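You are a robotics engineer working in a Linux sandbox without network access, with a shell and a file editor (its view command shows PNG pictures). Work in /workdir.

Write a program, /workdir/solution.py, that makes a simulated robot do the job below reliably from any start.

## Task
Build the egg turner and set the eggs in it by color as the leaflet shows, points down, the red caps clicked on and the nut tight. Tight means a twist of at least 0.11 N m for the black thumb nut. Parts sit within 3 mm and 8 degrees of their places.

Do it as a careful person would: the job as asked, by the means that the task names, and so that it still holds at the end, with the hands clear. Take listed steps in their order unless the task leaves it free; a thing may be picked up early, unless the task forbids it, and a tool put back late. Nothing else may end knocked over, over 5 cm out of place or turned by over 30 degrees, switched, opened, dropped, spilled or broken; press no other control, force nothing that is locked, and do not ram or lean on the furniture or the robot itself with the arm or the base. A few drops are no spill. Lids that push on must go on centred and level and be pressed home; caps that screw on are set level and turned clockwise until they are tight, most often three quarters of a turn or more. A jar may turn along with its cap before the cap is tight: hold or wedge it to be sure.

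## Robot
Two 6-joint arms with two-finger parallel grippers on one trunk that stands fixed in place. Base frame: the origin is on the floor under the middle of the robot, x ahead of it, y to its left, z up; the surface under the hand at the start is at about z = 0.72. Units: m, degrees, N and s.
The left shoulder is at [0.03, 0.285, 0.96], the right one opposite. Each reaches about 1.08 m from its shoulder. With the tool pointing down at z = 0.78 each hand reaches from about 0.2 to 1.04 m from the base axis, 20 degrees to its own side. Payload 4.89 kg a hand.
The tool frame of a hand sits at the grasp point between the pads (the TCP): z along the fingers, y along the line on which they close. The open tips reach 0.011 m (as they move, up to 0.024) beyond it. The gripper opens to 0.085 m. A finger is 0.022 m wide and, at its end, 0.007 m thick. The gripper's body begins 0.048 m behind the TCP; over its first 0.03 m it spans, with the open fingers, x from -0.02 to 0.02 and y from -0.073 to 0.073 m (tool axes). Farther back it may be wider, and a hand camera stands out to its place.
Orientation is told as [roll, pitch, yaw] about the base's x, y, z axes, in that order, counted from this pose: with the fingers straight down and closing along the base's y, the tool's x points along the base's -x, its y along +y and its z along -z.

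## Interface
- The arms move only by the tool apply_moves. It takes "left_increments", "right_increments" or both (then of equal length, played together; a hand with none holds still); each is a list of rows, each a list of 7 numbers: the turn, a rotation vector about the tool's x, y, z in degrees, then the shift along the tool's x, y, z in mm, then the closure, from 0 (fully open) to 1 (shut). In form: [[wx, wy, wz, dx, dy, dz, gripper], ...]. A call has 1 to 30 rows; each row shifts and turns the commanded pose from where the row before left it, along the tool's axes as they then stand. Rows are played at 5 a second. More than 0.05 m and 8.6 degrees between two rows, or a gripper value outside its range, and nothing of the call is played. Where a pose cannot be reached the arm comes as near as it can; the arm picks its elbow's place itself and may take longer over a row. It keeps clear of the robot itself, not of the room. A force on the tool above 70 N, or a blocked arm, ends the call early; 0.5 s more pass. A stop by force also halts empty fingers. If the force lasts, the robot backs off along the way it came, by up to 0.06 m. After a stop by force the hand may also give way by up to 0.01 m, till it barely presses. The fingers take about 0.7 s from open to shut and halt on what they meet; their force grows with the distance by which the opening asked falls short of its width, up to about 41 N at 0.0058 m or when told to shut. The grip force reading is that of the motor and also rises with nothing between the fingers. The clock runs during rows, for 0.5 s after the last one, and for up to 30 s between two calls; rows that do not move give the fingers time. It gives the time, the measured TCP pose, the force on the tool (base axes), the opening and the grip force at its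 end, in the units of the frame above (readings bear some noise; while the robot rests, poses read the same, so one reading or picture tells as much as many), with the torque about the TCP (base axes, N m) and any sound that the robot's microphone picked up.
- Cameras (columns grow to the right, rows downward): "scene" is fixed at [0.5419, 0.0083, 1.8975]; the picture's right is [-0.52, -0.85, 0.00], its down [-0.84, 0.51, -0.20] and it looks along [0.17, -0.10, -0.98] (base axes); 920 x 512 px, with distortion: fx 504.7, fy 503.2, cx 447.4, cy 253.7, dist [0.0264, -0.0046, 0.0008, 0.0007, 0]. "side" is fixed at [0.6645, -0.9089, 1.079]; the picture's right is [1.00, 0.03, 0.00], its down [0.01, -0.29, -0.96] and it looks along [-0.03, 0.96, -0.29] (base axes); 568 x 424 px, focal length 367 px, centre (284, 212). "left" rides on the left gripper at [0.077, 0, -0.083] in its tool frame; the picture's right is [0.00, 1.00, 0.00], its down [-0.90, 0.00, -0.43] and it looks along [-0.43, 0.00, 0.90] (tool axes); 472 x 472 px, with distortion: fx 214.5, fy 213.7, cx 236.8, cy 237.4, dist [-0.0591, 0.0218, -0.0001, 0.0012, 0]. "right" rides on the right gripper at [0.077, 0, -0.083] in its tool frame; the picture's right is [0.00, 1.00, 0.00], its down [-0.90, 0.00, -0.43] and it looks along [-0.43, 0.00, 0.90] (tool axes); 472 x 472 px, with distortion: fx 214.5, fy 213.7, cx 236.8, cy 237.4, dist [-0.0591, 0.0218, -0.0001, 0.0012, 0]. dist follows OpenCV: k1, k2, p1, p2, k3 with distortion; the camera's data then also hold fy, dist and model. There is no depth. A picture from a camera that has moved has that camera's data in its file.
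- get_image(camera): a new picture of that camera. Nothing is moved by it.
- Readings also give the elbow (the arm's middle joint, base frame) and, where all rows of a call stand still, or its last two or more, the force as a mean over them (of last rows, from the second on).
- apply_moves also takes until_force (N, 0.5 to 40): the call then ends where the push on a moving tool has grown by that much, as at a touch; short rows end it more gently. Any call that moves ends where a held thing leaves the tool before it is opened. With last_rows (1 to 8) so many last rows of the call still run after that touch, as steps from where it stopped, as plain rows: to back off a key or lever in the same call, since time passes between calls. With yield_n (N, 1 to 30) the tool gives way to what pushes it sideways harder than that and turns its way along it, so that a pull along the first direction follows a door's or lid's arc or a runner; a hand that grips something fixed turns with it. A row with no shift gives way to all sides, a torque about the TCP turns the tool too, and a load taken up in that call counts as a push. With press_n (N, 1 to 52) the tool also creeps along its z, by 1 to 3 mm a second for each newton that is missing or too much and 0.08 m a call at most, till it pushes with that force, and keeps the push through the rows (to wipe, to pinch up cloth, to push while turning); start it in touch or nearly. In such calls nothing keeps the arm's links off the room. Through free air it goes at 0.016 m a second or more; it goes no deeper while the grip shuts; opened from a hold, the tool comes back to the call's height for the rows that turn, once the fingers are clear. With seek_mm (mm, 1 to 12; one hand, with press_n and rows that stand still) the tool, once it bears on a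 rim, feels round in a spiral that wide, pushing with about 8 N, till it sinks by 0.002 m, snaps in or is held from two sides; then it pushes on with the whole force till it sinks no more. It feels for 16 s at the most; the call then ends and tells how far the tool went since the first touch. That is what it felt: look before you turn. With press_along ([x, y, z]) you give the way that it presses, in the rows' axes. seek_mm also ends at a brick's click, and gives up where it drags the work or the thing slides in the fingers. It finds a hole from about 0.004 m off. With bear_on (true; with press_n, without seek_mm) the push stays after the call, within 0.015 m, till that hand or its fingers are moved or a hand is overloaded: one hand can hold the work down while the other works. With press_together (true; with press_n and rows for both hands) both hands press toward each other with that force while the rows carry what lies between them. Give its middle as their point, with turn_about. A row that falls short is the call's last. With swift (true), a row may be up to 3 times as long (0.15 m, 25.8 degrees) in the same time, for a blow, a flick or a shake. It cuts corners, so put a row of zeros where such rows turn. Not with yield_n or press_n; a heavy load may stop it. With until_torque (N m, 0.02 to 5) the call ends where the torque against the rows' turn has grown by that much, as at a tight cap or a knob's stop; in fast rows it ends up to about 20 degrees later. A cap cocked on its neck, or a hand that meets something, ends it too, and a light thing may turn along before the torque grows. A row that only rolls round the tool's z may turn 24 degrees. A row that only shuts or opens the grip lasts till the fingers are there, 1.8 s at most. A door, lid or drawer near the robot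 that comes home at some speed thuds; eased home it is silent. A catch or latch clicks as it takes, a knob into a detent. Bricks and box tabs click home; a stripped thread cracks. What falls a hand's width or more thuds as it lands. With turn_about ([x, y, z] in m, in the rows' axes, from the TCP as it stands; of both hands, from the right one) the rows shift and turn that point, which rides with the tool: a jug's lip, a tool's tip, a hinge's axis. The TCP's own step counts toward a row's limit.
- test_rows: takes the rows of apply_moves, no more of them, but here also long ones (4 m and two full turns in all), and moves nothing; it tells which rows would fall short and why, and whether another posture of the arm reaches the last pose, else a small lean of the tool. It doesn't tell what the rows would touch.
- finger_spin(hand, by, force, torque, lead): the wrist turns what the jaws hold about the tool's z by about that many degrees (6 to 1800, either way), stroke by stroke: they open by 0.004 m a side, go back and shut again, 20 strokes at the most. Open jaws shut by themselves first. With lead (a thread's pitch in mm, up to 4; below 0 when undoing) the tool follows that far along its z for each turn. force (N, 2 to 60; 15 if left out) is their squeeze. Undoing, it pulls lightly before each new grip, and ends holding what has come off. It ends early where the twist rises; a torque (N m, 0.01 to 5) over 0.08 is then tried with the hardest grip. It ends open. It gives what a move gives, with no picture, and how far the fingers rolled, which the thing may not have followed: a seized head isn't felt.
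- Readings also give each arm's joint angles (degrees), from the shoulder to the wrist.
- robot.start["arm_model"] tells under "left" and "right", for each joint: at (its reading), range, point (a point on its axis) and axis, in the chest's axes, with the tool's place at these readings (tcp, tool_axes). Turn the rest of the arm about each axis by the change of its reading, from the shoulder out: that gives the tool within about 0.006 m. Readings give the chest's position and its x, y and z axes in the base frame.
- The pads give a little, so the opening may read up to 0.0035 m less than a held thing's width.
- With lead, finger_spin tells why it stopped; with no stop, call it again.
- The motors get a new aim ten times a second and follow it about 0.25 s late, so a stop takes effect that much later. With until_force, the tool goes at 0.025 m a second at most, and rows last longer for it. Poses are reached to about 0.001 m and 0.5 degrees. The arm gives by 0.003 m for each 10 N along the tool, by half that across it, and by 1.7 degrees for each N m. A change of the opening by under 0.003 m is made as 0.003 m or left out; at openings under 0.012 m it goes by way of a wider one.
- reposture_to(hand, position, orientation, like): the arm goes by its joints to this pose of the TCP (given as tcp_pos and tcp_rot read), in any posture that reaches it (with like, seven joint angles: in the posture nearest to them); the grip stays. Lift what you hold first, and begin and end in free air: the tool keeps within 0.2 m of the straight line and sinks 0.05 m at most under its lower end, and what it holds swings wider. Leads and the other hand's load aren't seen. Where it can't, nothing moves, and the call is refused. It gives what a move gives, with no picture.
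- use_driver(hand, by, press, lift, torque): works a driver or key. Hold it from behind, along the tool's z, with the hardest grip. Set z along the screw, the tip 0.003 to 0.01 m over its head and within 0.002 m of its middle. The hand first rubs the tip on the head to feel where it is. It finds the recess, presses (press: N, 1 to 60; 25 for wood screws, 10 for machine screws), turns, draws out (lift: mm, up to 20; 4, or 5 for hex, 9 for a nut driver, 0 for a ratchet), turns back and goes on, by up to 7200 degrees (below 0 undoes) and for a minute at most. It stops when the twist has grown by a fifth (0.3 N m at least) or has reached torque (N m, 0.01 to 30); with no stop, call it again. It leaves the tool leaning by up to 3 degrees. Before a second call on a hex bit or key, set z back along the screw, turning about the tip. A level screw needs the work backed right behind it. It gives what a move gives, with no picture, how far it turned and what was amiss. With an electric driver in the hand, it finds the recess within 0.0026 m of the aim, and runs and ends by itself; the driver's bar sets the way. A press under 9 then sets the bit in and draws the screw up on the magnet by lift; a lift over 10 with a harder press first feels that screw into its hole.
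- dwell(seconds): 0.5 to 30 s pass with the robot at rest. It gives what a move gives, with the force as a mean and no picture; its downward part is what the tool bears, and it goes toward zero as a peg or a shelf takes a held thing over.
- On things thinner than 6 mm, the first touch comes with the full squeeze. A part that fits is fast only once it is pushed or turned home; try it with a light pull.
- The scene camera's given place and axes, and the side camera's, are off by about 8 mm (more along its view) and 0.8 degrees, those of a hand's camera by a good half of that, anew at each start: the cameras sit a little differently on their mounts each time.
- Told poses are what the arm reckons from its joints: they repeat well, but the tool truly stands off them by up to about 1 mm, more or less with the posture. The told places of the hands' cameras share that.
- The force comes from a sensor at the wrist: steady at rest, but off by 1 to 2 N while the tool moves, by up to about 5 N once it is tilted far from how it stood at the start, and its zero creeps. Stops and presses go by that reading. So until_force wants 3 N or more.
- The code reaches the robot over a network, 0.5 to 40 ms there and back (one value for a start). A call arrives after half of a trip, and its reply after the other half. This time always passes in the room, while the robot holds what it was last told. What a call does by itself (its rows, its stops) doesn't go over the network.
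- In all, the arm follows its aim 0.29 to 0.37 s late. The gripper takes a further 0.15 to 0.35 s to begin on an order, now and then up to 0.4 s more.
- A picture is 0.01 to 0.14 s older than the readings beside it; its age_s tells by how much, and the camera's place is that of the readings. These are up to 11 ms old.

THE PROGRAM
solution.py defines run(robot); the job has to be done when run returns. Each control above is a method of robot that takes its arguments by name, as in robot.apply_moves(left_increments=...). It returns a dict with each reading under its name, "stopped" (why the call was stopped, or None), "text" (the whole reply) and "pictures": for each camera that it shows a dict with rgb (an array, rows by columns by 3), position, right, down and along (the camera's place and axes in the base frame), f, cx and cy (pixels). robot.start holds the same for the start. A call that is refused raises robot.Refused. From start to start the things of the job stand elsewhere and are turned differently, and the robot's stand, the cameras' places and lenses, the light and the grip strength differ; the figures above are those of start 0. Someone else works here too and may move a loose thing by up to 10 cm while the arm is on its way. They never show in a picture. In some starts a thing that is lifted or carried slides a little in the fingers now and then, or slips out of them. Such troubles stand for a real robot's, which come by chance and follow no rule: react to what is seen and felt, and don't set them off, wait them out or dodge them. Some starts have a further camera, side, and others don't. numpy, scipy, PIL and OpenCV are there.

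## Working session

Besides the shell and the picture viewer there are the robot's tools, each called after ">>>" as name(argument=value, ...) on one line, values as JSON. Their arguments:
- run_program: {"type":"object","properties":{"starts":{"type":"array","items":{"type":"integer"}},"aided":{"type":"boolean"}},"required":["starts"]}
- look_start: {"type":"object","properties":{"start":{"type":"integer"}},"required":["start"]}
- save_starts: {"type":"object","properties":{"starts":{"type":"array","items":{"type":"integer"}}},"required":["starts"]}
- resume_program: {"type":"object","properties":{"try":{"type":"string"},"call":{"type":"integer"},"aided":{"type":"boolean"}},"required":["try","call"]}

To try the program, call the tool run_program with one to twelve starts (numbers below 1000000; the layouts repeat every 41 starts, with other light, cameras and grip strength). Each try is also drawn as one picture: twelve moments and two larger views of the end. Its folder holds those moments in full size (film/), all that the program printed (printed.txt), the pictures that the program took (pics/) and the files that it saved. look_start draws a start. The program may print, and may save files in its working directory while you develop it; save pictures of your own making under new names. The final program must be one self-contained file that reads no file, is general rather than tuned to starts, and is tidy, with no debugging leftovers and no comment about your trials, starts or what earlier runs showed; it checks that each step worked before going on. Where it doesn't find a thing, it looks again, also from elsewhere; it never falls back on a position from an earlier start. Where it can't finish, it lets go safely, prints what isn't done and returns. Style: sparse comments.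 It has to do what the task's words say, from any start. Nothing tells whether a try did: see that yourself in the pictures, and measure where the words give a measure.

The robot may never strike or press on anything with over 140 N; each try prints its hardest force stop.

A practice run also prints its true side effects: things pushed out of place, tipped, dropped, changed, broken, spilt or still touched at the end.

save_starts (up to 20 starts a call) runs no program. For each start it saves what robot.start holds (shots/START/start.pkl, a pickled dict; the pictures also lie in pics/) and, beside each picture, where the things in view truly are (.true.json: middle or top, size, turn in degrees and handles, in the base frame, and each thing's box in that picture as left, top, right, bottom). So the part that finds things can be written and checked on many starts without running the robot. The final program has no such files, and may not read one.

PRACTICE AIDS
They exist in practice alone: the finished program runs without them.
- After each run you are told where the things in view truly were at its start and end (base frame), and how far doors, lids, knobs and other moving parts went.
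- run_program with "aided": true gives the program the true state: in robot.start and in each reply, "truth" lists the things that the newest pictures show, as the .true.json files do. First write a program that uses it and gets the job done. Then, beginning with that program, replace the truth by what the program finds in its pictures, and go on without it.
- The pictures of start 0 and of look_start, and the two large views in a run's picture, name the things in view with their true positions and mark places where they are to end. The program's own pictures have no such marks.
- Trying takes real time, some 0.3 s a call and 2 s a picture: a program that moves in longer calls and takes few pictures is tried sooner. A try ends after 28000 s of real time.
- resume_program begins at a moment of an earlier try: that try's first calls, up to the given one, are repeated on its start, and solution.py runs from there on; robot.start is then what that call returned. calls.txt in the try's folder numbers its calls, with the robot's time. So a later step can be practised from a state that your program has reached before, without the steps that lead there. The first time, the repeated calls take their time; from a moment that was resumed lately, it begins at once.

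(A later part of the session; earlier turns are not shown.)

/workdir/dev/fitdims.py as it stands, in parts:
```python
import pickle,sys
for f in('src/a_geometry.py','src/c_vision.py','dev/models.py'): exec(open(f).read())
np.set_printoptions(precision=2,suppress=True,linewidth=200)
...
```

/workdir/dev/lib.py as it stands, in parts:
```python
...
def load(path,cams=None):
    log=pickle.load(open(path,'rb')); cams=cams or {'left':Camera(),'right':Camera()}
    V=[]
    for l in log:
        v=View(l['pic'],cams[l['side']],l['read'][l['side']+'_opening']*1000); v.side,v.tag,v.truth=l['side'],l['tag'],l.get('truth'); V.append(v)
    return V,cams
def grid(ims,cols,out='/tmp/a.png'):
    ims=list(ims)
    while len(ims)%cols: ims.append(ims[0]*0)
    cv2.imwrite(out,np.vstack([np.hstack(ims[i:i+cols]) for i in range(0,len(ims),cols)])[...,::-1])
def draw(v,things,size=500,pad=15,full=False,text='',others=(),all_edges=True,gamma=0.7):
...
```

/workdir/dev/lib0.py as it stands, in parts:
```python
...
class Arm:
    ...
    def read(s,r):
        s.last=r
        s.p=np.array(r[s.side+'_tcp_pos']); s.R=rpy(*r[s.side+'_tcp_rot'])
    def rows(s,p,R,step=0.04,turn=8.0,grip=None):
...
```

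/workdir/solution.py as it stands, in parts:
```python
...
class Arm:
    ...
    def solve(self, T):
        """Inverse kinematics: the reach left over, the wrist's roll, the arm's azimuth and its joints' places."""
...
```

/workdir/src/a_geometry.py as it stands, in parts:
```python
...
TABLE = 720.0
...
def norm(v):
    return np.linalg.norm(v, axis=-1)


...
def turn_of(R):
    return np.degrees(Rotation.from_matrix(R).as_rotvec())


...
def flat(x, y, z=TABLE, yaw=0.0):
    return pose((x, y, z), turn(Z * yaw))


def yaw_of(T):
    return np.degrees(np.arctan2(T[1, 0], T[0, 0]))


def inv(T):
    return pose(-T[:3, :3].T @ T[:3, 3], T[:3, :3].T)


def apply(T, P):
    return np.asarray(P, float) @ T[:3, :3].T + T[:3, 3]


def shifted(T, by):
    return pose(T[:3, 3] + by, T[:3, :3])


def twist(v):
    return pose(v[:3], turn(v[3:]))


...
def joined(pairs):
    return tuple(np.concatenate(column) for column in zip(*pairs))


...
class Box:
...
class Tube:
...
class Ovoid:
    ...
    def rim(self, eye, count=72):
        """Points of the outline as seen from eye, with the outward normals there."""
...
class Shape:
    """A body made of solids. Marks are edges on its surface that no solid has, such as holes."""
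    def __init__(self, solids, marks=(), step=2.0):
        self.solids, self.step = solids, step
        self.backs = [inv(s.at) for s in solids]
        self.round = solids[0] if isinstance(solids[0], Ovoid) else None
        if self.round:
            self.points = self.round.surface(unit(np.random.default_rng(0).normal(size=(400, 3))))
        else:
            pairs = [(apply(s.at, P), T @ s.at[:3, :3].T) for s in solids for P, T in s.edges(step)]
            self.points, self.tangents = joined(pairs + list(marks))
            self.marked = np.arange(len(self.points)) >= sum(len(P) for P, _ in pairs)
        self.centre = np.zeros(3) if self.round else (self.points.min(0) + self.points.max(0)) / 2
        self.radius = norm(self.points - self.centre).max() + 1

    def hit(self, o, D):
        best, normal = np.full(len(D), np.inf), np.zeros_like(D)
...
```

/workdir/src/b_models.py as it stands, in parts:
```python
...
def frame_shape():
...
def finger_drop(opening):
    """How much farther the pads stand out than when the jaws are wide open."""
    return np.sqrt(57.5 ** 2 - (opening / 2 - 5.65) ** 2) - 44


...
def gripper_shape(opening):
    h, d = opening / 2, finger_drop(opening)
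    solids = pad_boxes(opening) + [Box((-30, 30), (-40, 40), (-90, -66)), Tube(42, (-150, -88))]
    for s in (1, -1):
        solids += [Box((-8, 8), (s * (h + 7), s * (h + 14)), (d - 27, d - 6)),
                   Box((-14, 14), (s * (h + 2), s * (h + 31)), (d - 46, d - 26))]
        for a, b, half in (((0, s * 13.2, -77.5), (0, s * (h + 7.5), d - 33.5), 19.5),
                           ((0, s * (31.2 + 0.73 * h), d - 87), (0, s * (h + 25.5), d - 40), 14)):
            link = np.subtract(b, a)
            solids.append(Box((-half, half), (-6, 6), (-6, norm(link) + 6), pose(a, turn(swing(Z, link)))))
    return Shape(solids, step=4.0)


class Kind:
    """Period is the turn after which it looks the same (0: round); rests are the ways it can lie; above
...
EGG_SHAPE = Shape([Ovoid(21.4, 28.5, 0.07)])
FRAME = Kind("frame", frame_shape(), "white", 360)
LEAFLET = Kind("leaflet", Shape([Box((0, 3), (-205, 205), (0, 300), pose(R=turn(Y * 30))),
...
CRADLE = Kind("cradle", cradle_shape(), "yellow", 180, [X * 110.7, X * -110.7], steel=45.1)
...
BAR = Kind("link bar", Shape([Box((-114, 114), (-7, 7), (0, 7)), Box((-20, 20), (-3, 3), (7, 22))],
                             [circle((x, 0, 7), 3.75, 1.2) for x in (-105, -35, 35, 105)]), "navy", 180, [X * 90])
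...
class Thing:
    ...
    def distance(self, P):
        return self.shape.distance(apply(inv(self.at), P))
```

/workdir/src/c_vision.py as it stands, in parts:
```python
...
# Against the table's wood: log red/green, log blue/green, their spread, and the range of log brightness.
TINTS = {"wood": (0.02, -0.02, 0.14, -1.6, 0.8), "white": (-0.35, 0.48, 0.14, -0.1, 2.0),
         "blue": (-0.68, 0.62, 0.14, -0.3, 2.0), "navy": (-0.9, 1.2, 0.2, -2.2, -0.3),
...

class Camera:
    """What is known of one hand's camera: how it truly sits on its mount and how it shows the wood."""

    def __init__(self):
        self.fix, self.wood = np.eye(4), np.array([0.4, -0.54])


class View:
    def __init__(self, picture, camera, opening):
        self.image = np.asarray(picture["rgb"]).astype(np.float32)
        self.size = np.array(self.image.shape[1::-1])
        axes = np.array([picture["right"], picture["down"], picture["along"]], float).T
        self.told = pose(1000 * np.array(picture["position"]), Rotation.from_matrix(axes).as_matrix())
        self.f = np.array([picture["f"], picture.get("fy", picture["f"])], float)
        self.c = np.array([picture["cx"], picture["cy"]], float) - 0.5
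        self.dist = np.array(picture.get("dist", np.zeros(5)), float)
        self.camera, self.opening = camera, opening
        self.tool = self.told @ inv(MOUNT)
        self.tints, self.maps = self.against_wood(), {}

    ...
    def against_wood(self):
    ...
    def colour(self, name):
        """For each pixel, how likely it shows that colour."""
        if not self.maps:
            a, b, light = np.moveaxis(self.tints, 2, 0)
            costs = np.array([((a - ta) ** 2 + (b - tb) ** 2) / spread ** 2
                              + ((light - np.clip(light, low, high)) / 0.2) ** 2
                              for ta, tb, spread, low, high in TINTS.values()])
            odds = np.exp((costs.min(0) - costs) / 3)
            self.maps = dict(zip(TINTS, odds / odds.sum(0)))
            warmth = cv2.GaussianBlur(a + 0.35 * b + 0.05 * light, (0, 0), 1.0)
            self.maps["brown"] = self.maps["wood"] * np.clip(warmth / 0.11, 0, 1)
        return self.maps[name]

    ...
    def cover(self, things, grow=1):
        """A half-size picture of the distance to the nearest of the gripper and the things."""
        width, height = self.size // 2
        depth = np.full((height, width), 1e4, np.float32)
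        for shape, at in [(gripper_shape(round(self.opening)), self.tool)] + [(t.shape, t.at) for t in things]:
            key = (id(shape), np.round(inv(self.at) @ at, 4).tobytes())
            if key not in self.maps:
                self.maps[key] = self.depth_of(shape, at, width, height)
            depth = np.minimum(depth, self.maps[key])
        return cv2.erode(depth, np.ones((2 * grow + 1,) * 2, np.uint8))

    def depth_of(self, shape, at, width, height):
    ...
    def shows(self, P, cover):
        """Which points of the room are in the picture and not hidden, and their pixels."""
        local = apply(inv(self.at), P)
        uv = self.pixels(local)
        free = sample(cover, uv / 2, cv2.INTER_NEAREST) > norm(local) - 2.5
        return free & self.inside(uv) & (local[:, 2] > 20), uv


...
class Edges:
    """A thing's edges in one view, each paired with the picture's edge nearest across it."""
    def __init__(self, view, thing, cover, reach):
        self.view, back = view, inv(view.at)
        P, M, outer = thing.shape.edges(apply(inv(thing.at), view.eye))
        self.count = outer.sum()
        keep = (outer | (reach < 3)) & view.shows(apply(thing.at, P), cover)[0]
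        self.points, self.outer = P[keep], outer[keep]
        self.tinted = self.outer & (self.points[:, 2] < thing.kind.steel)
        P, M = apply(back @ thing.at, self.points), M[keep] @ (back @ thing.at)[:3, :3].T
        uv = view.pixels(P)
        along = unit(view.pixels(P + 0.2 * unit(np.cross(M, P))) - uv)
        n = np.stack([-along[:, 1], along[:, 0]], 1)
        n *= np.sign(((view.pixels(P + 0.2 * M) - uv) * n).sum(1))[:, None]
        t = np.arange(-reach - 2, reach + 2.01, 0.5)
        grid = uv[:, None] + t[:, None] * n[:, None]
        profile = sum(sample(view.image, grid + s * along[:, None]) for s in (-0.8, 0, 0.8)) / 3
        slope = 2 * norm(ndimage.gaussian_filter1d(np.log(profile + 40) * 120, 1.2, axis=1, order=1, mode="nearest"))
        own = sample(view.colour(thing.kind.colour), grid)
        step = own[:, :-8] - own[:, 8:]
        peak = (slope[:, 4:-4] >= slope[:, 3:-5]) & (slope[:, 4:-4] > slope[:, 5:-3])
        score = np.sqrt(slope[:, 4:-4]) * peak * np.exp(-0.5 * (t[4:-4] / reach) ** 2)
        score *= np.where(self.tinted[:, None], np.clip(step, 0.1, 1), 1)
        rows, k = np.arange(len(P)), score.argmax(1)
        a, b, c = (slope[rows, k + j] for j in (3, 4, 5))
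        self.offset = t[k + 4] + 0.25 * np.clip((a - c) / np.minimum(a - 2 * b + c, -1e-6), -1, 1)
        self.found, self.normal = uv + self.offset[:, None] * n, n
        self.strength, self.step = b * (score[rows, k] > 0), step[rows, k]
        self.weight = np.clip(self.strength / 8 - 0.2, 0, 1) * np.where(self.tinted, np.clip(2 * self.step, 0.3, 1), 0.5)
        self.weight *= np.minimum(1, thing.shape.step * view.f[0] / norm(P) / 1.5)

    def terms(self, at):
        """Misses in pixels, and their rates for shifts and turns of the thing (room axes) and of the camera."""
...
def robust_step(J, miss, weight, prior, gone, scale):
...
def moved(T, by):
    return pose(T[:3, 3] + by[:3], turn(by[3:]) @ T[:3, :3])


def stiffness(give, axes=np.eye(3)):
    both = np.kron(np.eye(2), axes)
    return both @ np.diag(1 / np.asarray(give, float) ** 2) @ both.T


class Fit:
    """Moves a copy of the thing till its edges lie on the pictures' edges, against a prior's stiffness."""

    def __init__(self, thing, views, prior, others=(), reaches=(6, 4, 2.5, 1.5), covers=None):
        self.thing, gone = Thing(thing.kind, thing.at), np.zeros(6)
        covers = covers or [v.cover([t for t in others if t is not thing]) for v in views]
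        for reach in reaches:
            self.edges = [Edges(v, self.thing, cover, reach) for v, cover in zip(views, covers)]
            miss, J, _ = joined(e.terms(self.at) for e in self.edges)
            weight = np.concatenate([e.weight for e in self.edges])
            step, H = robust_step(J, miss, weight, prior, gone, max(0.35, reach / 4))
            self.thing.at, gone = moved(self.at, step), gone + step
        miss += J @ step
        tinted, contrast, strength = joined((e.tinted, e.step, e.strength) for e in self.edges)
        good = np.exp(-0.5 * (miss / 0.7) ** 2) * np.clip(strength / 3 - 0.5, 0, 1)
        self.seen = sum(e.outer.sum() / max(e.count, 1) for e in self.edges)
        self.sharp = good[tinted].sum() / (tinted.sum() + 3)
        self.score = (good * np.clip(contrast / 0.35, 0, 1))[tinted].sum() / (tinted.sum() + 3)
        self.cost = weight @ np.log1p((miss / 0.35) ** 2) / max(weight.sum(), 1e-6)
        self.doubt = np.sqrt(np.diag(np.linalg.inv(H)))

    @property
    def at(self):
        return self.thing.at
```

View /tmp/a.png

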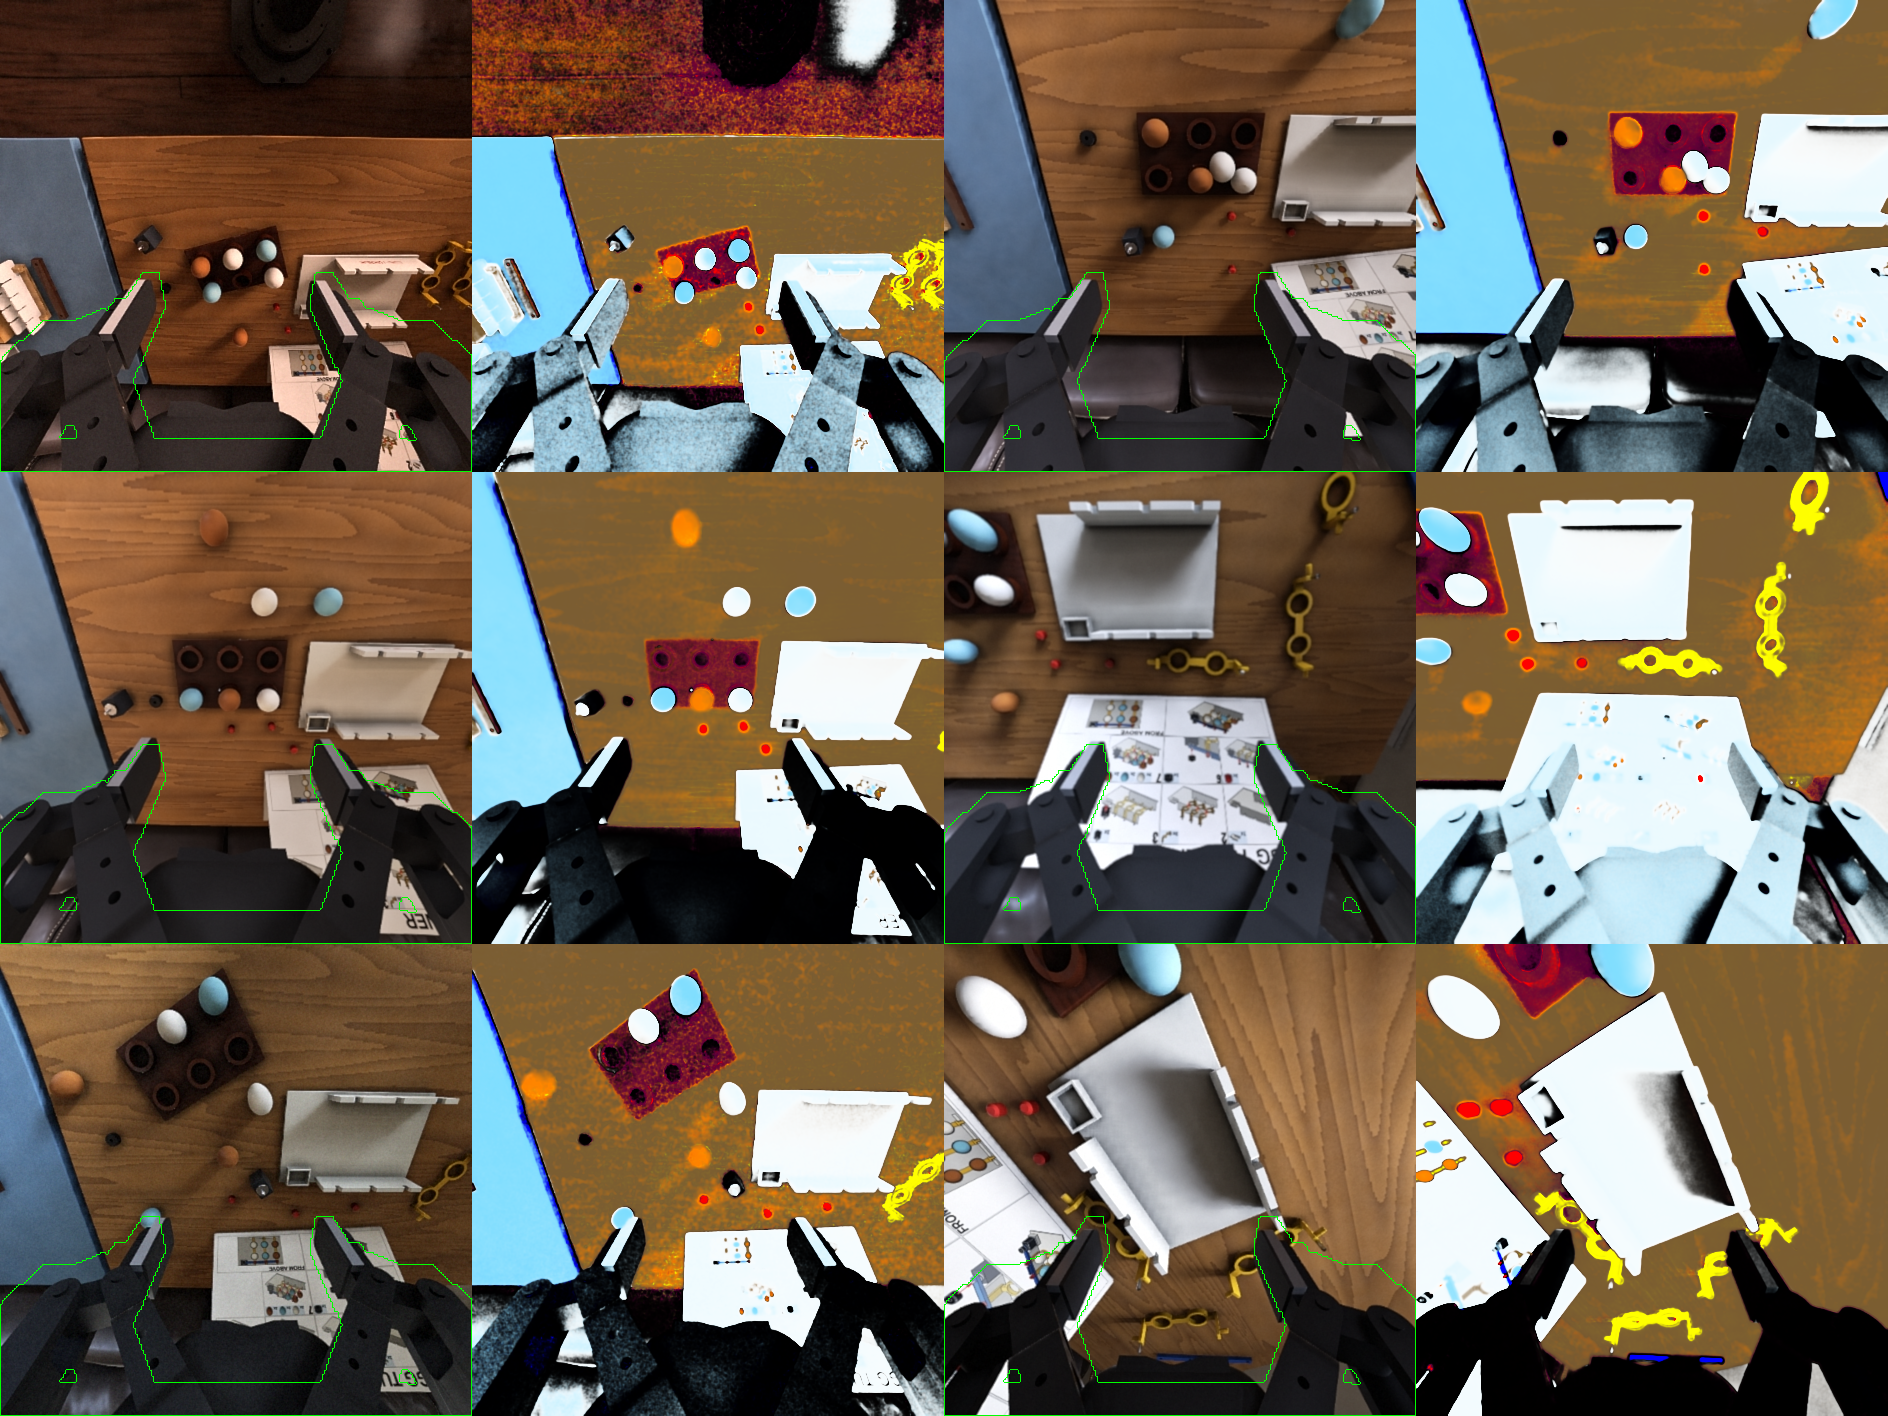

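```bash
cd /workdir; python3 - <<'EOF'
s=open('src/b_models.py').read()
s=s.replace("[Box((-30, 30), (-40, 40), (-90, -66)), Tube(42, (-150, -88))]","[Box((-21, 21), (-38, 38), (-90, -53)), Tube(40, (-150, -78))]")
open('src/b_models.py','w').write(s)
s=open('src/c_vision.py').read()
i,j=s.index('TINTS = {'),s.index('class Camera')
s=s[:i]+'''TINTS = {"wood": (0.02, -0.02, 0.14, -1.6, 0.8), "grey": (-0.33, 0.48, 0.15, -3.0, 2.0),
         "blue": (-0.68, 0.62, 0.14, -0.3, 2.0), "navy": (-0.9, 1.2, 0.2, -2.2, -0.3),
         "red": (0.9, 0.25, 0.22, -2.4, 0.0), "board": (0.25, 0.27, 0.15, -2.6, -1.1),
         "yellow": (-0.03, -0.75, 0.22, -1.2, 1.2)}


'''+s[j:]
s=s.replace('''            warmth = cv2''','''            self.maps["white"] = self.maps["grey"] * np.clip((light + 0.8) / 0.7, 0, 1)
            self.maps["black"] = self.maps["grey"] * np.clip((0.4 - light) / 0.6, 0, 1)
            self.maps["table"] = self.maps["wood"] * (light > -0.8)
            warmth = cv2''')
s=s.replace('''self.tints, self.maps = self.against_wood(), {}''','''self.tints, self.maps, self.depths = self.against_wood(), {}, {}''')
s=s.replace('''            if key not in self.maps:
                self.maps[key] = self.depth_of(shape, at, width, height)
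            depth = np.minimum(depth, self.maps[key])''','''            if key not in self.depths:
                self.depths = dict(list(self.depths.items())[-40:])
                self.depths[key] = self.depth_of(shape, at, width, height)
            depth = np.minimum(depth, self.depths[key])''')
i=s.index('class Fit:')
s=s[:i]+'''FLAT = stiffness((30, 30, 0.7, 0.2, 0.2, 30))
LOOSE = stiffness((30, 30, 30, 40, 40, 40))


def reach_in(view, thing, doubt):
    return float(np.clip(doubt * view.f[0] / norm(thing.middle - view.eye), 1.5, 14))


def doubts(doubt):
    return [*np.geomspace(doubt, 1.0, int(np.log(doubt) / 0.45) + 2), 0.8]


class Fit:
    """Moves a copy of the thing, about doubt off, till its edges lie on those in the pictures."""

    def __init__(self, thing, views, prior, doubt, others=(), covers=None):
        self.thing, gone = Thing(thing.kind, thing.at), np.zeros(6)
        covers = covers or [v.cover([t for t in others if t is not thing]) for v in views]
        for off in doubts(doubt):
            self.edges = [Edges(v, self.thing, c, reach_in(v, thing, off)) for v, c in zip(views, covers)]
            miss, J, _ = joined(e.terms(self.at) for e in self.edges)
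            weight, scale = joined((e.weight, e.scale) for e in self.edges)
            step, H = robust_step(J, miss, weight, prior, gone, scale)
            self.thing.at, gone = moved(self.at, step), gone + step
        miss += J @ step
        tinted, contrast, strength = joined((e.tinted, e.step, e.strength) for e in self.edges)
        good = np.exp(-0.5 * (miss / 0.7) ** 2) * np.clip(strength / 3 - 0.5, 0, 1)
        self.seen = sum(e.outer.sum() / max(e.count, 1) for e in self.edges)
        self.sharp = good[tinted].sum() / (tinted.sum() + 3)
        self.score = (good * np.clip(contrast / 0.35, 0, 1))[tinted].sum() / (tinted.sum() + 3)
        self.cost = weight @ np.log1p((miss / 0.35) ** 2) / max(weight.sum(), 1e-6)
        self.doubt = np.sqrt(np.diag(np.linalg.inv(H)))

    @property
    def at(self):
        return self.thing.at


def calibrate(camera, views, frame, others=()):
    """Finds how the camera sits from views of the frame at several rolls of the wrist. Gives the frame's fit."""
    frame, gone = Thing(frame.kind, frame.at), np.zeros(12)
    prior = stiffness((30, 30, 0.6, 0.1, 0.1, 30)), stiffness((6, 6, 6, 0.6, 0.6, 0.6))
    prior = np.block([[prior[0], np.zeros((6, 6))], [np.zeros((6, 6)), prior[1]]])
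    gone[2], gone[6:] = frame.at[2, 3] - TABLE, np.r_[camera.fix[:3, 3], turn_of(camera.fix[:3, :3])]
    for off in (14, 12, 9, 6, 4, 2.5, 1.5, 1, 1):
        edges = [Edges(v, frame, v.cover(others, 2 + 2 * (off > 6)), reach_in(v, frame, off)) for v in views]
        miss, J, K = joined(e.terms(frame.at) for e in edges)
        weight, scale = joined((e.weight, e.scale) for e in edges)
        step = robust_step(np.hstack([J, K]), miss, weight, prior, gone, scale)[0]
        frame.at, camera.fix, gone = moved(frame.at, step[:6]), camera.fix @ twist(step[6:]), gone + step
    return Fit(frame, views, FLAT, 1.5, others)


class Sweep:
    """The views laid onto level planes over a patch of the table, in which to look for a kind of thing."""

    def __init__(self, views, things, lo, hi, cell=3.0):
        self.views, self.lo, self.cell = views, np.asarray(lo, float), cell
        self.xy = np.dstack(np.meshgrid(*(np.arange(a, b, cell) for a, b in zip(lo, hi)), indexing="ij"))
        self.covers, self.planes = [v.cover(things, 2) for v in views], {}

    def layer(self, colour, z):
        """The mean and the least of that colour over the views, less a half; zero where nothing is seen."""
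        shape = self.xy.shape[:2]
        if z not in self.planes:
            P = np.c_[self.xy.reshape(-1, 2), np.full(np.prod(shape), TABLE + z)]
            self.planes[z] = [(seen.reshape(shape) * (300 / norm(P - v.eye).reshape(shape)).astype(np.float32) ** 2,
                               uv.reshape(*shape, 2).astype(np.float32))
                              for v, cover in zip(self.views, self.covers) for seen, uv in [v.shows(P, cover)]]
        weights = np.array([w for w, _ in self.planes[z]])
        values = np.array([cv2.remap(v.colour(colour), uv, None, cv2.INTER_LINEAR) - 0.5
                           for v, (_, uv) in zip(self.views, self.planes[z])])
        total = weights.sum(0)
        least = np.where(weights > 0, values, 0.5).min(0) * (total > 0)
        return ((weights * values).sum(0) / (total + 1e-6)).astype(np.float32), least.astype(np.float32)

    def stencil(self, kind, at, z, rim):
        n = int((kind.shape.radius + norm(apply(at, kind.shape.centre)[:2]) + rim) / self.cell) + 2
        xy = np.dstack(np.meshgrid(*[np.arange(-n, n + 1) * self.cell] * 2, indexing="ij")).reshape(-1, 2)
        P = apply(inv(at), np.c_[xy, np.full(len(xy), z)])
        d = kind.shape.distance(P).reshape(2 * n + 1, -1)
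        inner = (d < 0.1) & (P[:, 2] < kind.steel).reshape(d.shape)
        gap = cv2.distanceTransform((d >= 0.1).astype(np.uint8), cv2.DIST_L2, 3) * self.cell
        return inner.astype(np.float32), ((gap > 0) & (gap <= rim)).astype(np.float32)

    def search(self, kind, rests, heights, count, where=None, rim=9.0):
        """The likeliest poses, best first, each with its match from -1 to 1."""
        layers = [self.layer(kind.colour, z) for z in heights]
        best, poses, which = np.full(self.xy.shape[:2], -2, np.float32), [], np.zeros(self.xy.shape[:2], int)
        for rest in rests:
            stencils = [self.stencil(kind, rest, z, rim) for z in heights]
            inner, outer = (sum(s[k].sum() for s in stencils) for k in (0, 1))
            period = kind.period if rest[2, 2] > 0.9 else 360 if kind is CRADLE or kind is BAR else 180
            for yaw in np.arange(0, period or 1, np.clip(600 / kind.shape.radius, 4, 30)):
                score = 0
                for (mean, least), (a, b) in zip(layers, stencils):
                    if a.any():
                        spin = cv2.getRotationMatrix2D((len(a) // 2,) * 2, float(yaw), 1)
                        a, b = (cv2.warpAffine(k, spin, k.shape) for k in (a / inner, b / outer))
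                        score = score + cv2.filter2D(mean, -1, a, borderType=cv2.BORDER_CONSTANT) \\
                            - cv2.filter2D(least, -1, b, borderType=cv2.BORDER_CONSTANT)
                which[score > best], best = len(poses), np.maximum(best, score)
                poses.append(flat(0, 0, TABLE, yaw) @ rest)
        if where is not None:
            best[~where] = -2
        apart = 2 * int(min(kind.shape.radius, 30) * 0.8 / self.cell) + 1
        peaks = np.argwhere((best == ndimage.maximum_filter(best, apart)) & (best > 0.1))
        peaks = sorted(map(tuple, peaks), key=lambda p: -best[p])[:count]
        return [(Thing(kind, shifted(poses[which[p]], (*self.xy[p], 0))), float(best[p])) for p in peaks]
'''
s=s.replace("        self.view, back = view, inv(view.at)\n","        self.view, back = view, inv(view.at)\n        reach = round(2 * reach) / 2\n")
s=s.replace("        self.weight *= np.minimum(1, thing.shape.step * view.f[0] / norm(P) / 1.5)\n","        self.weight *= np.minimum(1, thing.shape.step * view.f[0] / norm(P) / 1.5)\n        self.scale = np.full(len(P), max(0.35, reach / 4))\n")
open('src/c_vision.py','w').write(s)
EOF
cat > dev/v2.py <<'EOF'
exec(open('/workdir/dev/lib.py').read())
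ims=[]
for n in (9,14,17,24,25,39):
    V,c=load(f'runs/005_start{n}/log.pkl'); t=time.time()
    S=Sweep(V[:6],[],(300,-400),(1300,800),8.0)
    C=S.search(FRAME,FRAME.rests,[3,20,40],3,rim=24); print(n,[(t_.at[:3,3],round(yaw_of(t_.at)),round(s,2)) for t_,s in C],time.time()-t)
    fits=[Fit(t_,V[:6],FLAT,20) for t_,s in C]; print([(f.at[:3,3],round(yaw_of(f.at)),round(f.score,2)) for f in fits],time.time()-t)
    f=max(fits,key=lambda f:f.score)
    fr={}
    for side in c:
        g=calibrate(c[side],[v for v in V if v.side==side],f.thing); fr[side]=g.at; print(side,g.at[:3,3],turn_of(g.at[:3,:3]),round(g.score,2),c[side].fix[:3,3],turn_of(c[side].fix[:3,:3]),time.time()-t)
    pickle.dump((c,fr),open(f'/tmp/cal{n}.pkl','wb'))
    ims+=[draw(V[i],[Thing(FRAME,fr[V[i].side])],size=450) for i in(7,10)]
grid(ims,4)
EOF
python3 dev/v2.py
```

```text
9 [(array([788., 104., 720.]), 180, 0.51), (array([1140.,  240.,  720.]), 92, 0.34), (array([1148.,   -8.,  720.]), -88, 0.27)] 1.7728867530822754
[(array([789.34, 102.45, 719.03]), -180, np.float64(0.5)), (array([1146.86,  237.41,  719.89]), 92, np.float64(0.31)), (array([1160.28,   -3.  ,  720.09]), -88, np.float64(0.24))] 5.054351806640625
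left [789.5   99.81 720.  ] [  0.22   0.16 179.88] 0.66 [-1.73 -0.38 -0.19] [-0.25 -0.13  0.41] 8.73713994026184
right [790.19 100.48 720.06] [  0.33   0.17 179.9 ] 0.63 [ 3.77 -2.08  1.54] [ 0.02 -0.15 -0.22] 12.758211374282837
14 [(array([740., 104., 720.]), 180, 0.52), (array([1044.,  328.,  720.]), 100, 0.33), (array([1076.,   56.,  720.]), 112, 0.31)] 2.135641098022461
[(array([740.85, 101.31, 724.41]), -180, np.float64(0.45)), (array([1053.4 ,  326.4 ,  719.84]), 98, np.float64(0.36)), (array([1088.43,   53.49,  720.01]), 104, np.float64(0.12))] 5.010286092758179
left [739.93 100.12 720.02] [ -0.02   0.27 179.92] 0.65 [-0.19 -4.37  1.68] [ 0.01 -0.03  0.61] 8.591258525848389
right [739.42 100.84 720.1 ] [  0.33   0.38 179.84] 0.64 [ 2.27 -2.11  4.33] [ 0.08 -0.18 -0.04] 11.47977876663208
17 [(array([828.,  56., 720.]), 180, 0.49), (array([860., 104., 720.]), -92, 0.41), (array([868.,   0., 720.]), -88, 0.39)] 1.1940999031066895
[(array([836.12,  53.86, 717.97]), 180, np.float64(0.56)), (array([882.1 , 102.33, 718.97]), -90, np.float64(0.24)), (array([881.13,   3.04, 720.06]), -90, np.float64(0.21))] 4.577773332595825
left [839.81  50.39 719.98] [ -0.28   0.15 179.96] 0.65 [ 0.21 -2.98 -0.01] [-0.78 -0.48 -0.1 ] 8.165869951248169
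right [839.33  50.42 720.03] [  0.15  -0.17 179.98] 0.67 [1.5  4.03 0.46] [-0.26 -0.32 -0.35] 11.910109758377075
24 [(array([644., 344., 720.]), 180, 0.52), (array([980., 256., 720.]), -96, 0.39), (array([1036.,  232.,  720.]), -84, 0.38)] 2.0884196758270264
[(array([637.43, 348.63, 719.92]), -180, np.float64(0.53)), (array([989.1 , 256.05, 719.23]), -91, np.float64(0.18)), (array([1033.87,  232.97,  719.8 ]), -86, np.float64(0.04))] 5.341772794723511
left [639.48 350.42 719.98] [  -0.76   -0.45 -179.97] 0.58 [-0.24  1.84 -1.84] [-0.01  0.23  0.26] 11.187212228775024
right [639.53 350.83 720.08] [  0.99   0.46 179.81] 0.62 [-1.62 -2.37  0.03] [ 0.2   0.36 -0.14] 15.103728532791138
25 [(array([788.,   0., 720.]), 180, 0.54), (array([1092.,    0.,  720.]), 0, 0.46), (array([1092., -152.,  720.]), 0, 0.45)] 1.3597567081451416
[(array([790.02,   2.47, 715.69]), 180, np.float64(0.54)), (array([1103.28,    1.47,  720.19]), 2, np.float64(0.36)), (array([1109.85, -143.79,  719.94]), 3, np.float64(0.34))] 4.331112623214722
left [789.29  -0.06 720.06] [  0.11   0.44 179.92] 0.61 [-3.31 -5.06 -7.4 ] [-0.76 -0.09 -0.24] 7.905142784118652
right [789.06  -1.06 719.89] [  -0.02   -0.48 -179.94] 0.67 [-4.14  0.45 -8.17] [ 0.13 -0.02  0.02] 11.564133644104004
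39 [(array([644., 352., 720.]), 0, 0.54), (array([684., 360., 720.]), 0, 0.44), (array([940., 224., 720.]), 180, 0.35)] 1.5163836479187012
[(array([645.66, 351.36, 724.36]), 0, np.float64(0.7)), (array([679.77, 351.65, 722.59]), 0, np.float64(0.26)), (array([947.11, 230.84, 720.73]), 179, np.float64(0.34))] 4.51380181312561
left [639.83 350.38 720.08] [-0.09  0.08  0.05] 0.84 [ 2.6  -5.22  2.92] [ 0.26 -0.49 -0.02] 8.223615884780884
right [639.64 349.36 720.28] [-0.12  0.14  0.13] 0.77 [ 4.86 -5.77  3.22] [-0.07 -0.14 -0.34] 12.015876770019531
```

```bash
cd /workdir; python3 - <<'EOF'
s=open('src/a_geometry.py').read()
s=s.replace('''        self.radius = norm(self.points - self.centre).max() + 1
''','''        self.radius = norm(self.points - self.centre).max() + 1
        self.recent = []
''')
s=s.replace('''        if self.round:
            P, M = self.round.rim(eye)
            return P, M, np.ones(len(P), bool)
''','''        for earlier, edges in self.recent:
            if norm(eye - earlier) < 0.015 * norm(eye):
                return edges
        self.recent = [(eye, self.trace(eye))] + self.recent[:30]
        return self.recent[0][1]

    def trace(self, eye):
        if self.round:
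            P, M = self.round.rim(eye)
            return P, M, np.ones(len(P), bool)
''')
open('src/a_geometry.py','w').write(s)
s=open('src/b_models.py').read()
s=s.replace('frame_shape(), "white", 360)','frame_shape(), "white", 180)')
open('src/b_models.py','w').write(s)
s=open('dev/v2.py').read()
s=s.replace("fits=[Fit(t_,V[:6],FLAT,20) for t_,s in C]","fits=[Fit(Thing(FRAME,t_.at@flat(0,0,0,k)),V[:6],FLAT,16) for t_,s in C[:2] for k in(0,180)]").replace("print([(f.at[:3,3],round(yaw_of(f.at)),round(f.score,2))","print([(round(yaw_of(f.at)),float(round(f.score,2)))").replace("; print(n,[(t_.at[:3,3],round(yaw_of(t_.at)),round(s,2)) for t_,s in C],time.time()-t)","")
open('dev/v2.py','w').write(s)
EOF
python3 dev/v2.py
```

```text
[(0, 0.59), (-180, 0.5), (93, 0.31), (-87, 0.28)] 1.986412525177002
left [789.56  99.74 720.02] [-0.12  0.03 -0.11] 0.9 [-1.61 -0.05 -0.04] [-0.19 -0.16  0.41] 4.286571025848389
right [790.26 100.46 720.03] [-0.11  0.13  0.01] 0.83 [ 3.77 -2.28  1.64] [-0.01 -0.13 -0.28] 7.110697507858276
[(0, 0.56), (-180, 0.46), (98, 0.37), (-82, 0.28)] 2.0677146911621094
left [739.94 100.1  720.02] [-0.16 -0.05 -0.09] 0.85 [-0.36 -4.32  1.83] [0.04 0.   0.65] 4.5200958251953125
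right [739.44 100.71 720.07] [-0.14  0.08 -0.03] 0.83 [ 2.08 -1.54  4.49] [ 0.18 -0.15 -0.06] 6.916802406311035
[(0, 0.72), (180, 0.55), (-1, 0.17), (180, 0.19)] 2.322514295578003
left [839.88  50.34 720.02] [-0.07 -0.16 -0.07] 0.87 [ 0.55 -2.18  0.12] [-0.65 -0.54 -0.08] 4.973251819610596
right [839.47  50.51 720.04] [ 0.02  0.04 -0.01] 0.88 [1.37 4.29 0.65] [-0.2  -0.29 -0.35] 7.5811927318573
[(0, 0.61), (-180, 0.52), (152, 0.08), (-31, 0.1)] 2.7175986766815186
left [639.7  350.37 719.96] [-0.22  0.25  0.02] 0.75 [-0.33  2.02 -1.75] [0.04 0.25 0.27] 5.49350905418396
right [639.58 350.95 720.1 ] [-0.3   0.5  -0.06] 0.81 [-1.74 -2.61  0.1 ] [ 0.15  0.41 -0.22] 8.055717468261719
[(0, 0.7), (180, 0.54), (2, 0.36), (-177, 0.39)] 2.3777568340301514
left [789.48  -0.22 719.98] [-0.14  0.01 -0.09] 0.87 [-2.76 -3.92 -7.1 ] [-0.56 -0.16 -0.29] 4.762957334518433
right [789.17  -1.16 719.9 ] [-0.21 -0.05  0.06] 0.89 [-4.35  0.51 -8.02] [0.15 0.01 0.02] 7.393527269363403
[(0, 0.7), (-180, 0.54), (0, 0.26), (180, 0.23)] 2.340625524520874
left [639.83 350.37 720.07] [-0.09  0.09  0.05] 0.84 [ 2.6  -5.22  2.92] [ 0.26 -0.49 -0.02] 4.884670972824097
right [639.64 349.36 720.28] [-0.12  0.14  0.13] 0.77 [ 4.84 -5.77  3.22] [-0.07 -0.14 -0.34] 7.2641847133636475
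```

View /tmp/a.png

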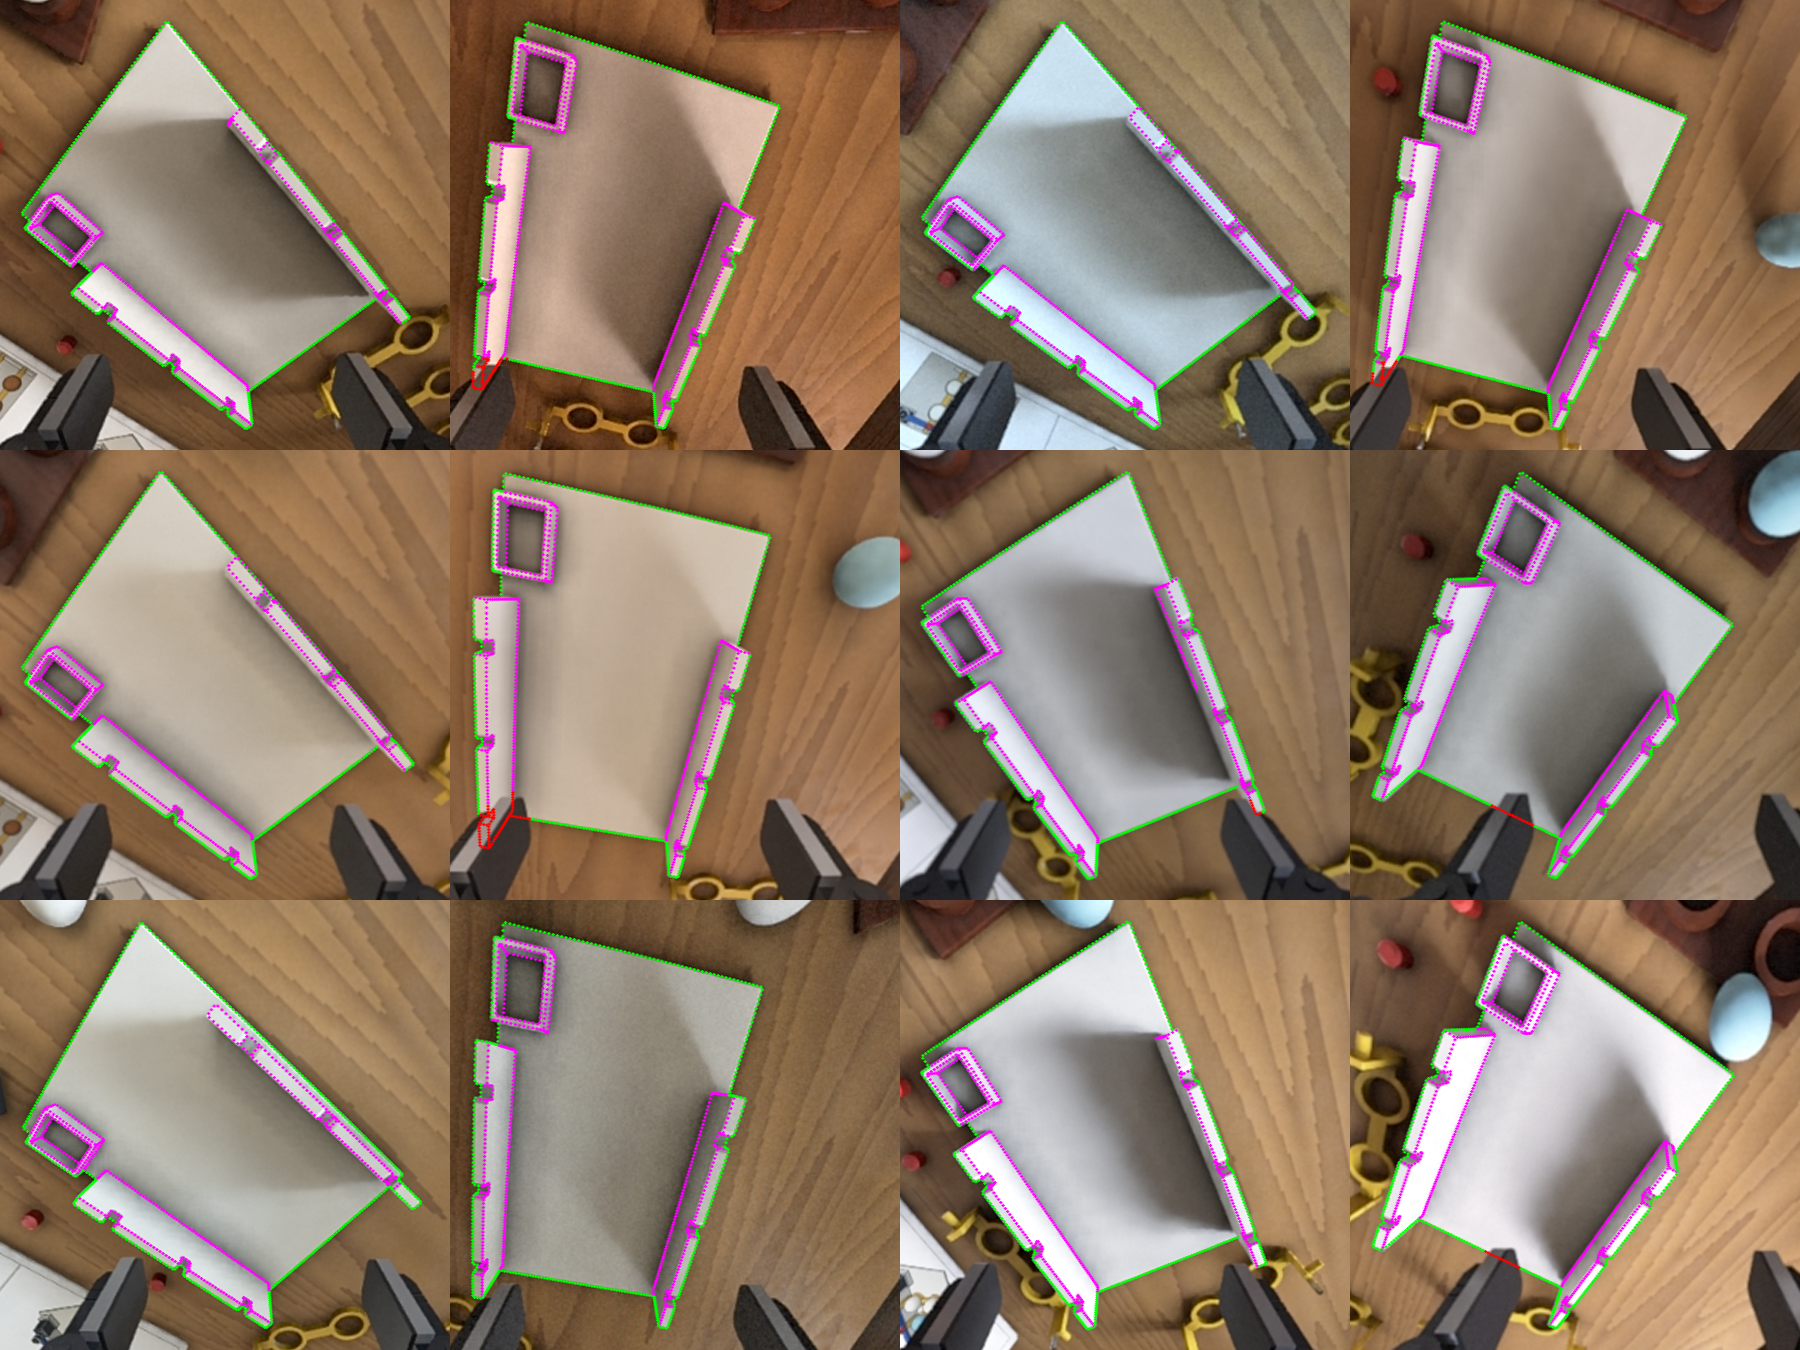

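```bash
cd /workdir; cat > dev/v3.py <<'EOF'
exec(open('/workdir/dev/lib.py').read())
from scipy.spatial import cKDTree
def fs(d):
    solids = [Box((-d['px'], d['px']), (-d['py'], d['py']), (d['p0'], d['pz']))]
    ends = np.r_[d['w0'], np.add.outer(SLOTS, (-d['sw'], d['sw'])).ravel(), d['w1']].reshape(-1, 2)
    for s in (1, -1):
        solids += [Box((s * d['wi'], s * d['wo']), (d['w0'], d['w1']), (d['pz'], d['sz']))]
        solids += [Box((s * d['wi'], s * d['wo']), end, (d['sz'], d['h'])) for end in ends]
        solids += [Box(d['cx'] + s * np.array([d['ix'], d['ox']]), d['cy'] + np.array([-d['oy'], d['oy']]), (d['pz'], d['ph'])),
                   Box(d['cx'] + np.array([-d['ix'], d['ix']]), d['cy'] + s * np.array([d['iy'], d['oy']]), (d['pz'], d['ph']))]
    return Shape(solids, step=3.0)
def ps(d,w):
    h,k=w/2+d['gap'],finger_drop(w)
    return Shape([Box((-d['hw'],d['hw']),(s*h,s*(h+d['th'])),(k-26.5,k+d['tip'])) for s in(1,-1)],step=1.)
D=dict(px=94,py=142,p0=1,pz=6,w0=-65,w1=135,sw=4.6,wi=80,wo=88,sz=51.5,h=62,cx=75,cy=-105,ix=15.7,ox=18.7,iy=20.7,oy=23.7,ph=22,gap=0,hw=11,th=7,tip=10.5)
keys=list(D); sets=[]
for n in (9,14,17,24,25,39):
    c,fr=pickle.load(open(f'/tmp/cal{n}.pkl','rb')); V,_=load(f'runs/005_start{n}/log.pkl',c)
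    for side in c: sets.append([n,side,c[side],fr[side],[v for v in V if v.side==side][1:]])
far=np.full((236,236),1e4,np.float32)
for it in range(5):
    sh=fs(D); K=Kind('f',sh,'white',0); tree=cKDTree(sh.points); dP=[]
    for k in keys:
        for e in(.003,-.003):
            q=fs({**D,k:D[k]+e}).points
            if len(q)==len(sh.points): dP.append((q-sh.points)/e); break
    dP=np.array(dP); psh=ps(D,85.3); PK=Kind('p',psh,'black',0); ptree=cKDTree(psh.points); pdP=np.array([(ps({**D,k:D[k]+.003},85.3).points-psh.points)/.003 for k in keys])
    Hs,bs,store=np.eye(len(keys))/4,np.zeros(len(keys)),[]
    for S in sets:
        n,side,cam,F,views=S; rows=[]
        for v in views:
            e=Edges(v,Thing(K,F),v.cover([],2),1.5); m,J,Kc=e.terms(F); idx=tree.query(e.points)[1]
            rows.append((m,np.hstack([J,Kc]),np.einsum('kni,ni->nk',dP[:,idx],J[:,:3]@F[:3,:3]),e.weight))
            e=Edges(v,Thing(PK,v.tool),far,3 if it<2 else 1.5); m,J,Kc=e.terms(v.tool); idx=ptree.query(e.points)[1]; ok=e.outer&(e.points[:,2]>-8)
            rows.append((m,np.hstack([0*J,Kc]),np.einsum('kni,ni->nk',pdP[:,idx],J[:,:3]@v.tool[:3,:3]),e.weight*ok*0.3))
        m,J,Jd,w=joined(rows); w=w/(1+(m/0.4)**2); pad=np.abs(J[:,:6]).sum(1)==0
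        pr=np.diag(1/np.array([30,30,.3,.01,.01,30,6,6,6,.6,.6,.6])**2); gone=np.r_[0,0,F[2,3]-720,turn_of(F[:3,:3])[:2],0,cam.fix[:3,3],turn_of(cam.fix[:3,:3])]
        A=(J.T*w)@J+pr; B=(J.T*w)@Jd; b=(J.T*w)@m+pr@gone; Ai=np.linalg.inv(A)
        Hs+=(Jd.T*w)@Jd-B.T@Ai@B; bs+=(Jd.T*w)@m-B.T@Ai@b; store.append((Ai,B,b))
        if it==4: print(n,side,F[:3,3],cam.fix[:3,3],turn_of(cam.fix[:3,:3]),'frame %.2f pads %.2f'%(np.median(abs(m[~pad&(w>.05)])),np.median(abs(m[pad&(w>.003)]))))
    dd=-np.linalg.solve(Hs,bs)
    for k,x in zip(keys,dd): D[k]+=x
    for S,(Ai,B,b) in zip(sets,store):
        st=-Ai@(b+B@dd); S[3]=moved(S[3],st[:6]); S[2].fix=S[2].fix@twist(st[6:])
    print({k:round(float(x),2) for k,x in D.items()}) if it in(0,4) else 0
ims=[]
for S in sets[:8]:
    v=S[4][2]; v.cover=lambda *a,**k:far; ims.append(draw(v,[Thing(Kind('p',Shape(psh.solids[:1],step=1.),'black',0),v.tool)],size=400,pad=12))
grid(ims,4)
EOF
python3 dev/v3.py
```

```text
{'px': 94.56, 'py': 142.07, 'p0': 1.79, 'pz': 6.11, 'w0': -65.26, 'w1': 135.29, 'sw': 4.6, 'wi': 79.6, 'wo': 88.21, 'sz': 51.35, 'h': 62.09, 'cx': 75.31, 'cy': -105.16, 'ix': 15.4, 'ox': 19.1, 'iy': 20.53, 'oy': 24.07, 'ph': 22.05, 'gap': -0.1, 'hw': 10.48, 'th': 7.44, 'tip': 10.68}
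9 left [789.86  99.75 719.9 ] [-1.27  0.43 -0.65] [-0.11 -0.19  0.32] frame 0.19 pads 0.24
9 right [790.63 100.28 719.84] [ 3.62 -2.37  0.97] [-0.03 -0.14 -0.23] frame 0.16 pads 0.21
14 left [740.33 100.1  720.29] [-0.14 -3.78  0.74] [0.09 0.   0.61] frame 0.18 pads 0.30
14 right [739.88 100.45 720.07] [ 1.8  -1.51  3.52] [ 0.17 -0.15 -0.01] frame 0.19 pads 0.24
17 left [840.2   50.4  720.27] [ 0.62 -1.36 -0.97] [-0.55 -0.5  -0.18] frame 0.24 pads 0.44
17 right [839.9   50.37 719.71] [1.47 4.35 0.03] [-0.19 -0.35 -0.29] frame 0.20 pads 0.21
24 left [640.13 350.34 720.28] [-0.88  2.53 -2.89] [0.06 0.37 0.33] frame 0.28 pads 0.48
24 right [640.12 350.87 719.94] [-2.1  -3.22 -1.12] [ 0.02  0.45 -0.18] frame 0.25 pads 0.30
25 left [789.84  -0.24 720.14] [-2.75 -3.6  -8.04] [-0.55 -0.12 -0.33] frame 0.17 pads 0.31
25 right [789.46  -1.36 719.29] [-4.22 -0.26 -8.29] [ 0.06 -0.03  0.04] frame 0.20 pads 0.23
39 left [640.16 350.3  720.29] [ 2.59 -4.9   2.12] [ 0.26 -0.46 -0.12] frame 0.19 pads 0.30
39 right [640.17 349.36 719.98] [ 4.63 -6.07  2.49] [-0.13 -0.13 -0.28] frame 0.24 pads 0.32
{'px': 94.93, 'py': 142.19, 'p0': 2.51, 'pz': 6.33, 'w0': -65.61, 'w1': 135.6, 'sw': 4.56, 'wi': 79.44, 'wo': 88.42, 'sz': 51.17, 'h': 62.1, 'cx': 75.3, 'cy': -105.27, 'ix': 15.32, 'ox': 19.3, 'iy': 20.4, 'oy': 24.39, 'ph': 22.0, 'gap': -0.26, 'hw': 9.72, 'th': 8.2, 'tip': 11.04}
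```

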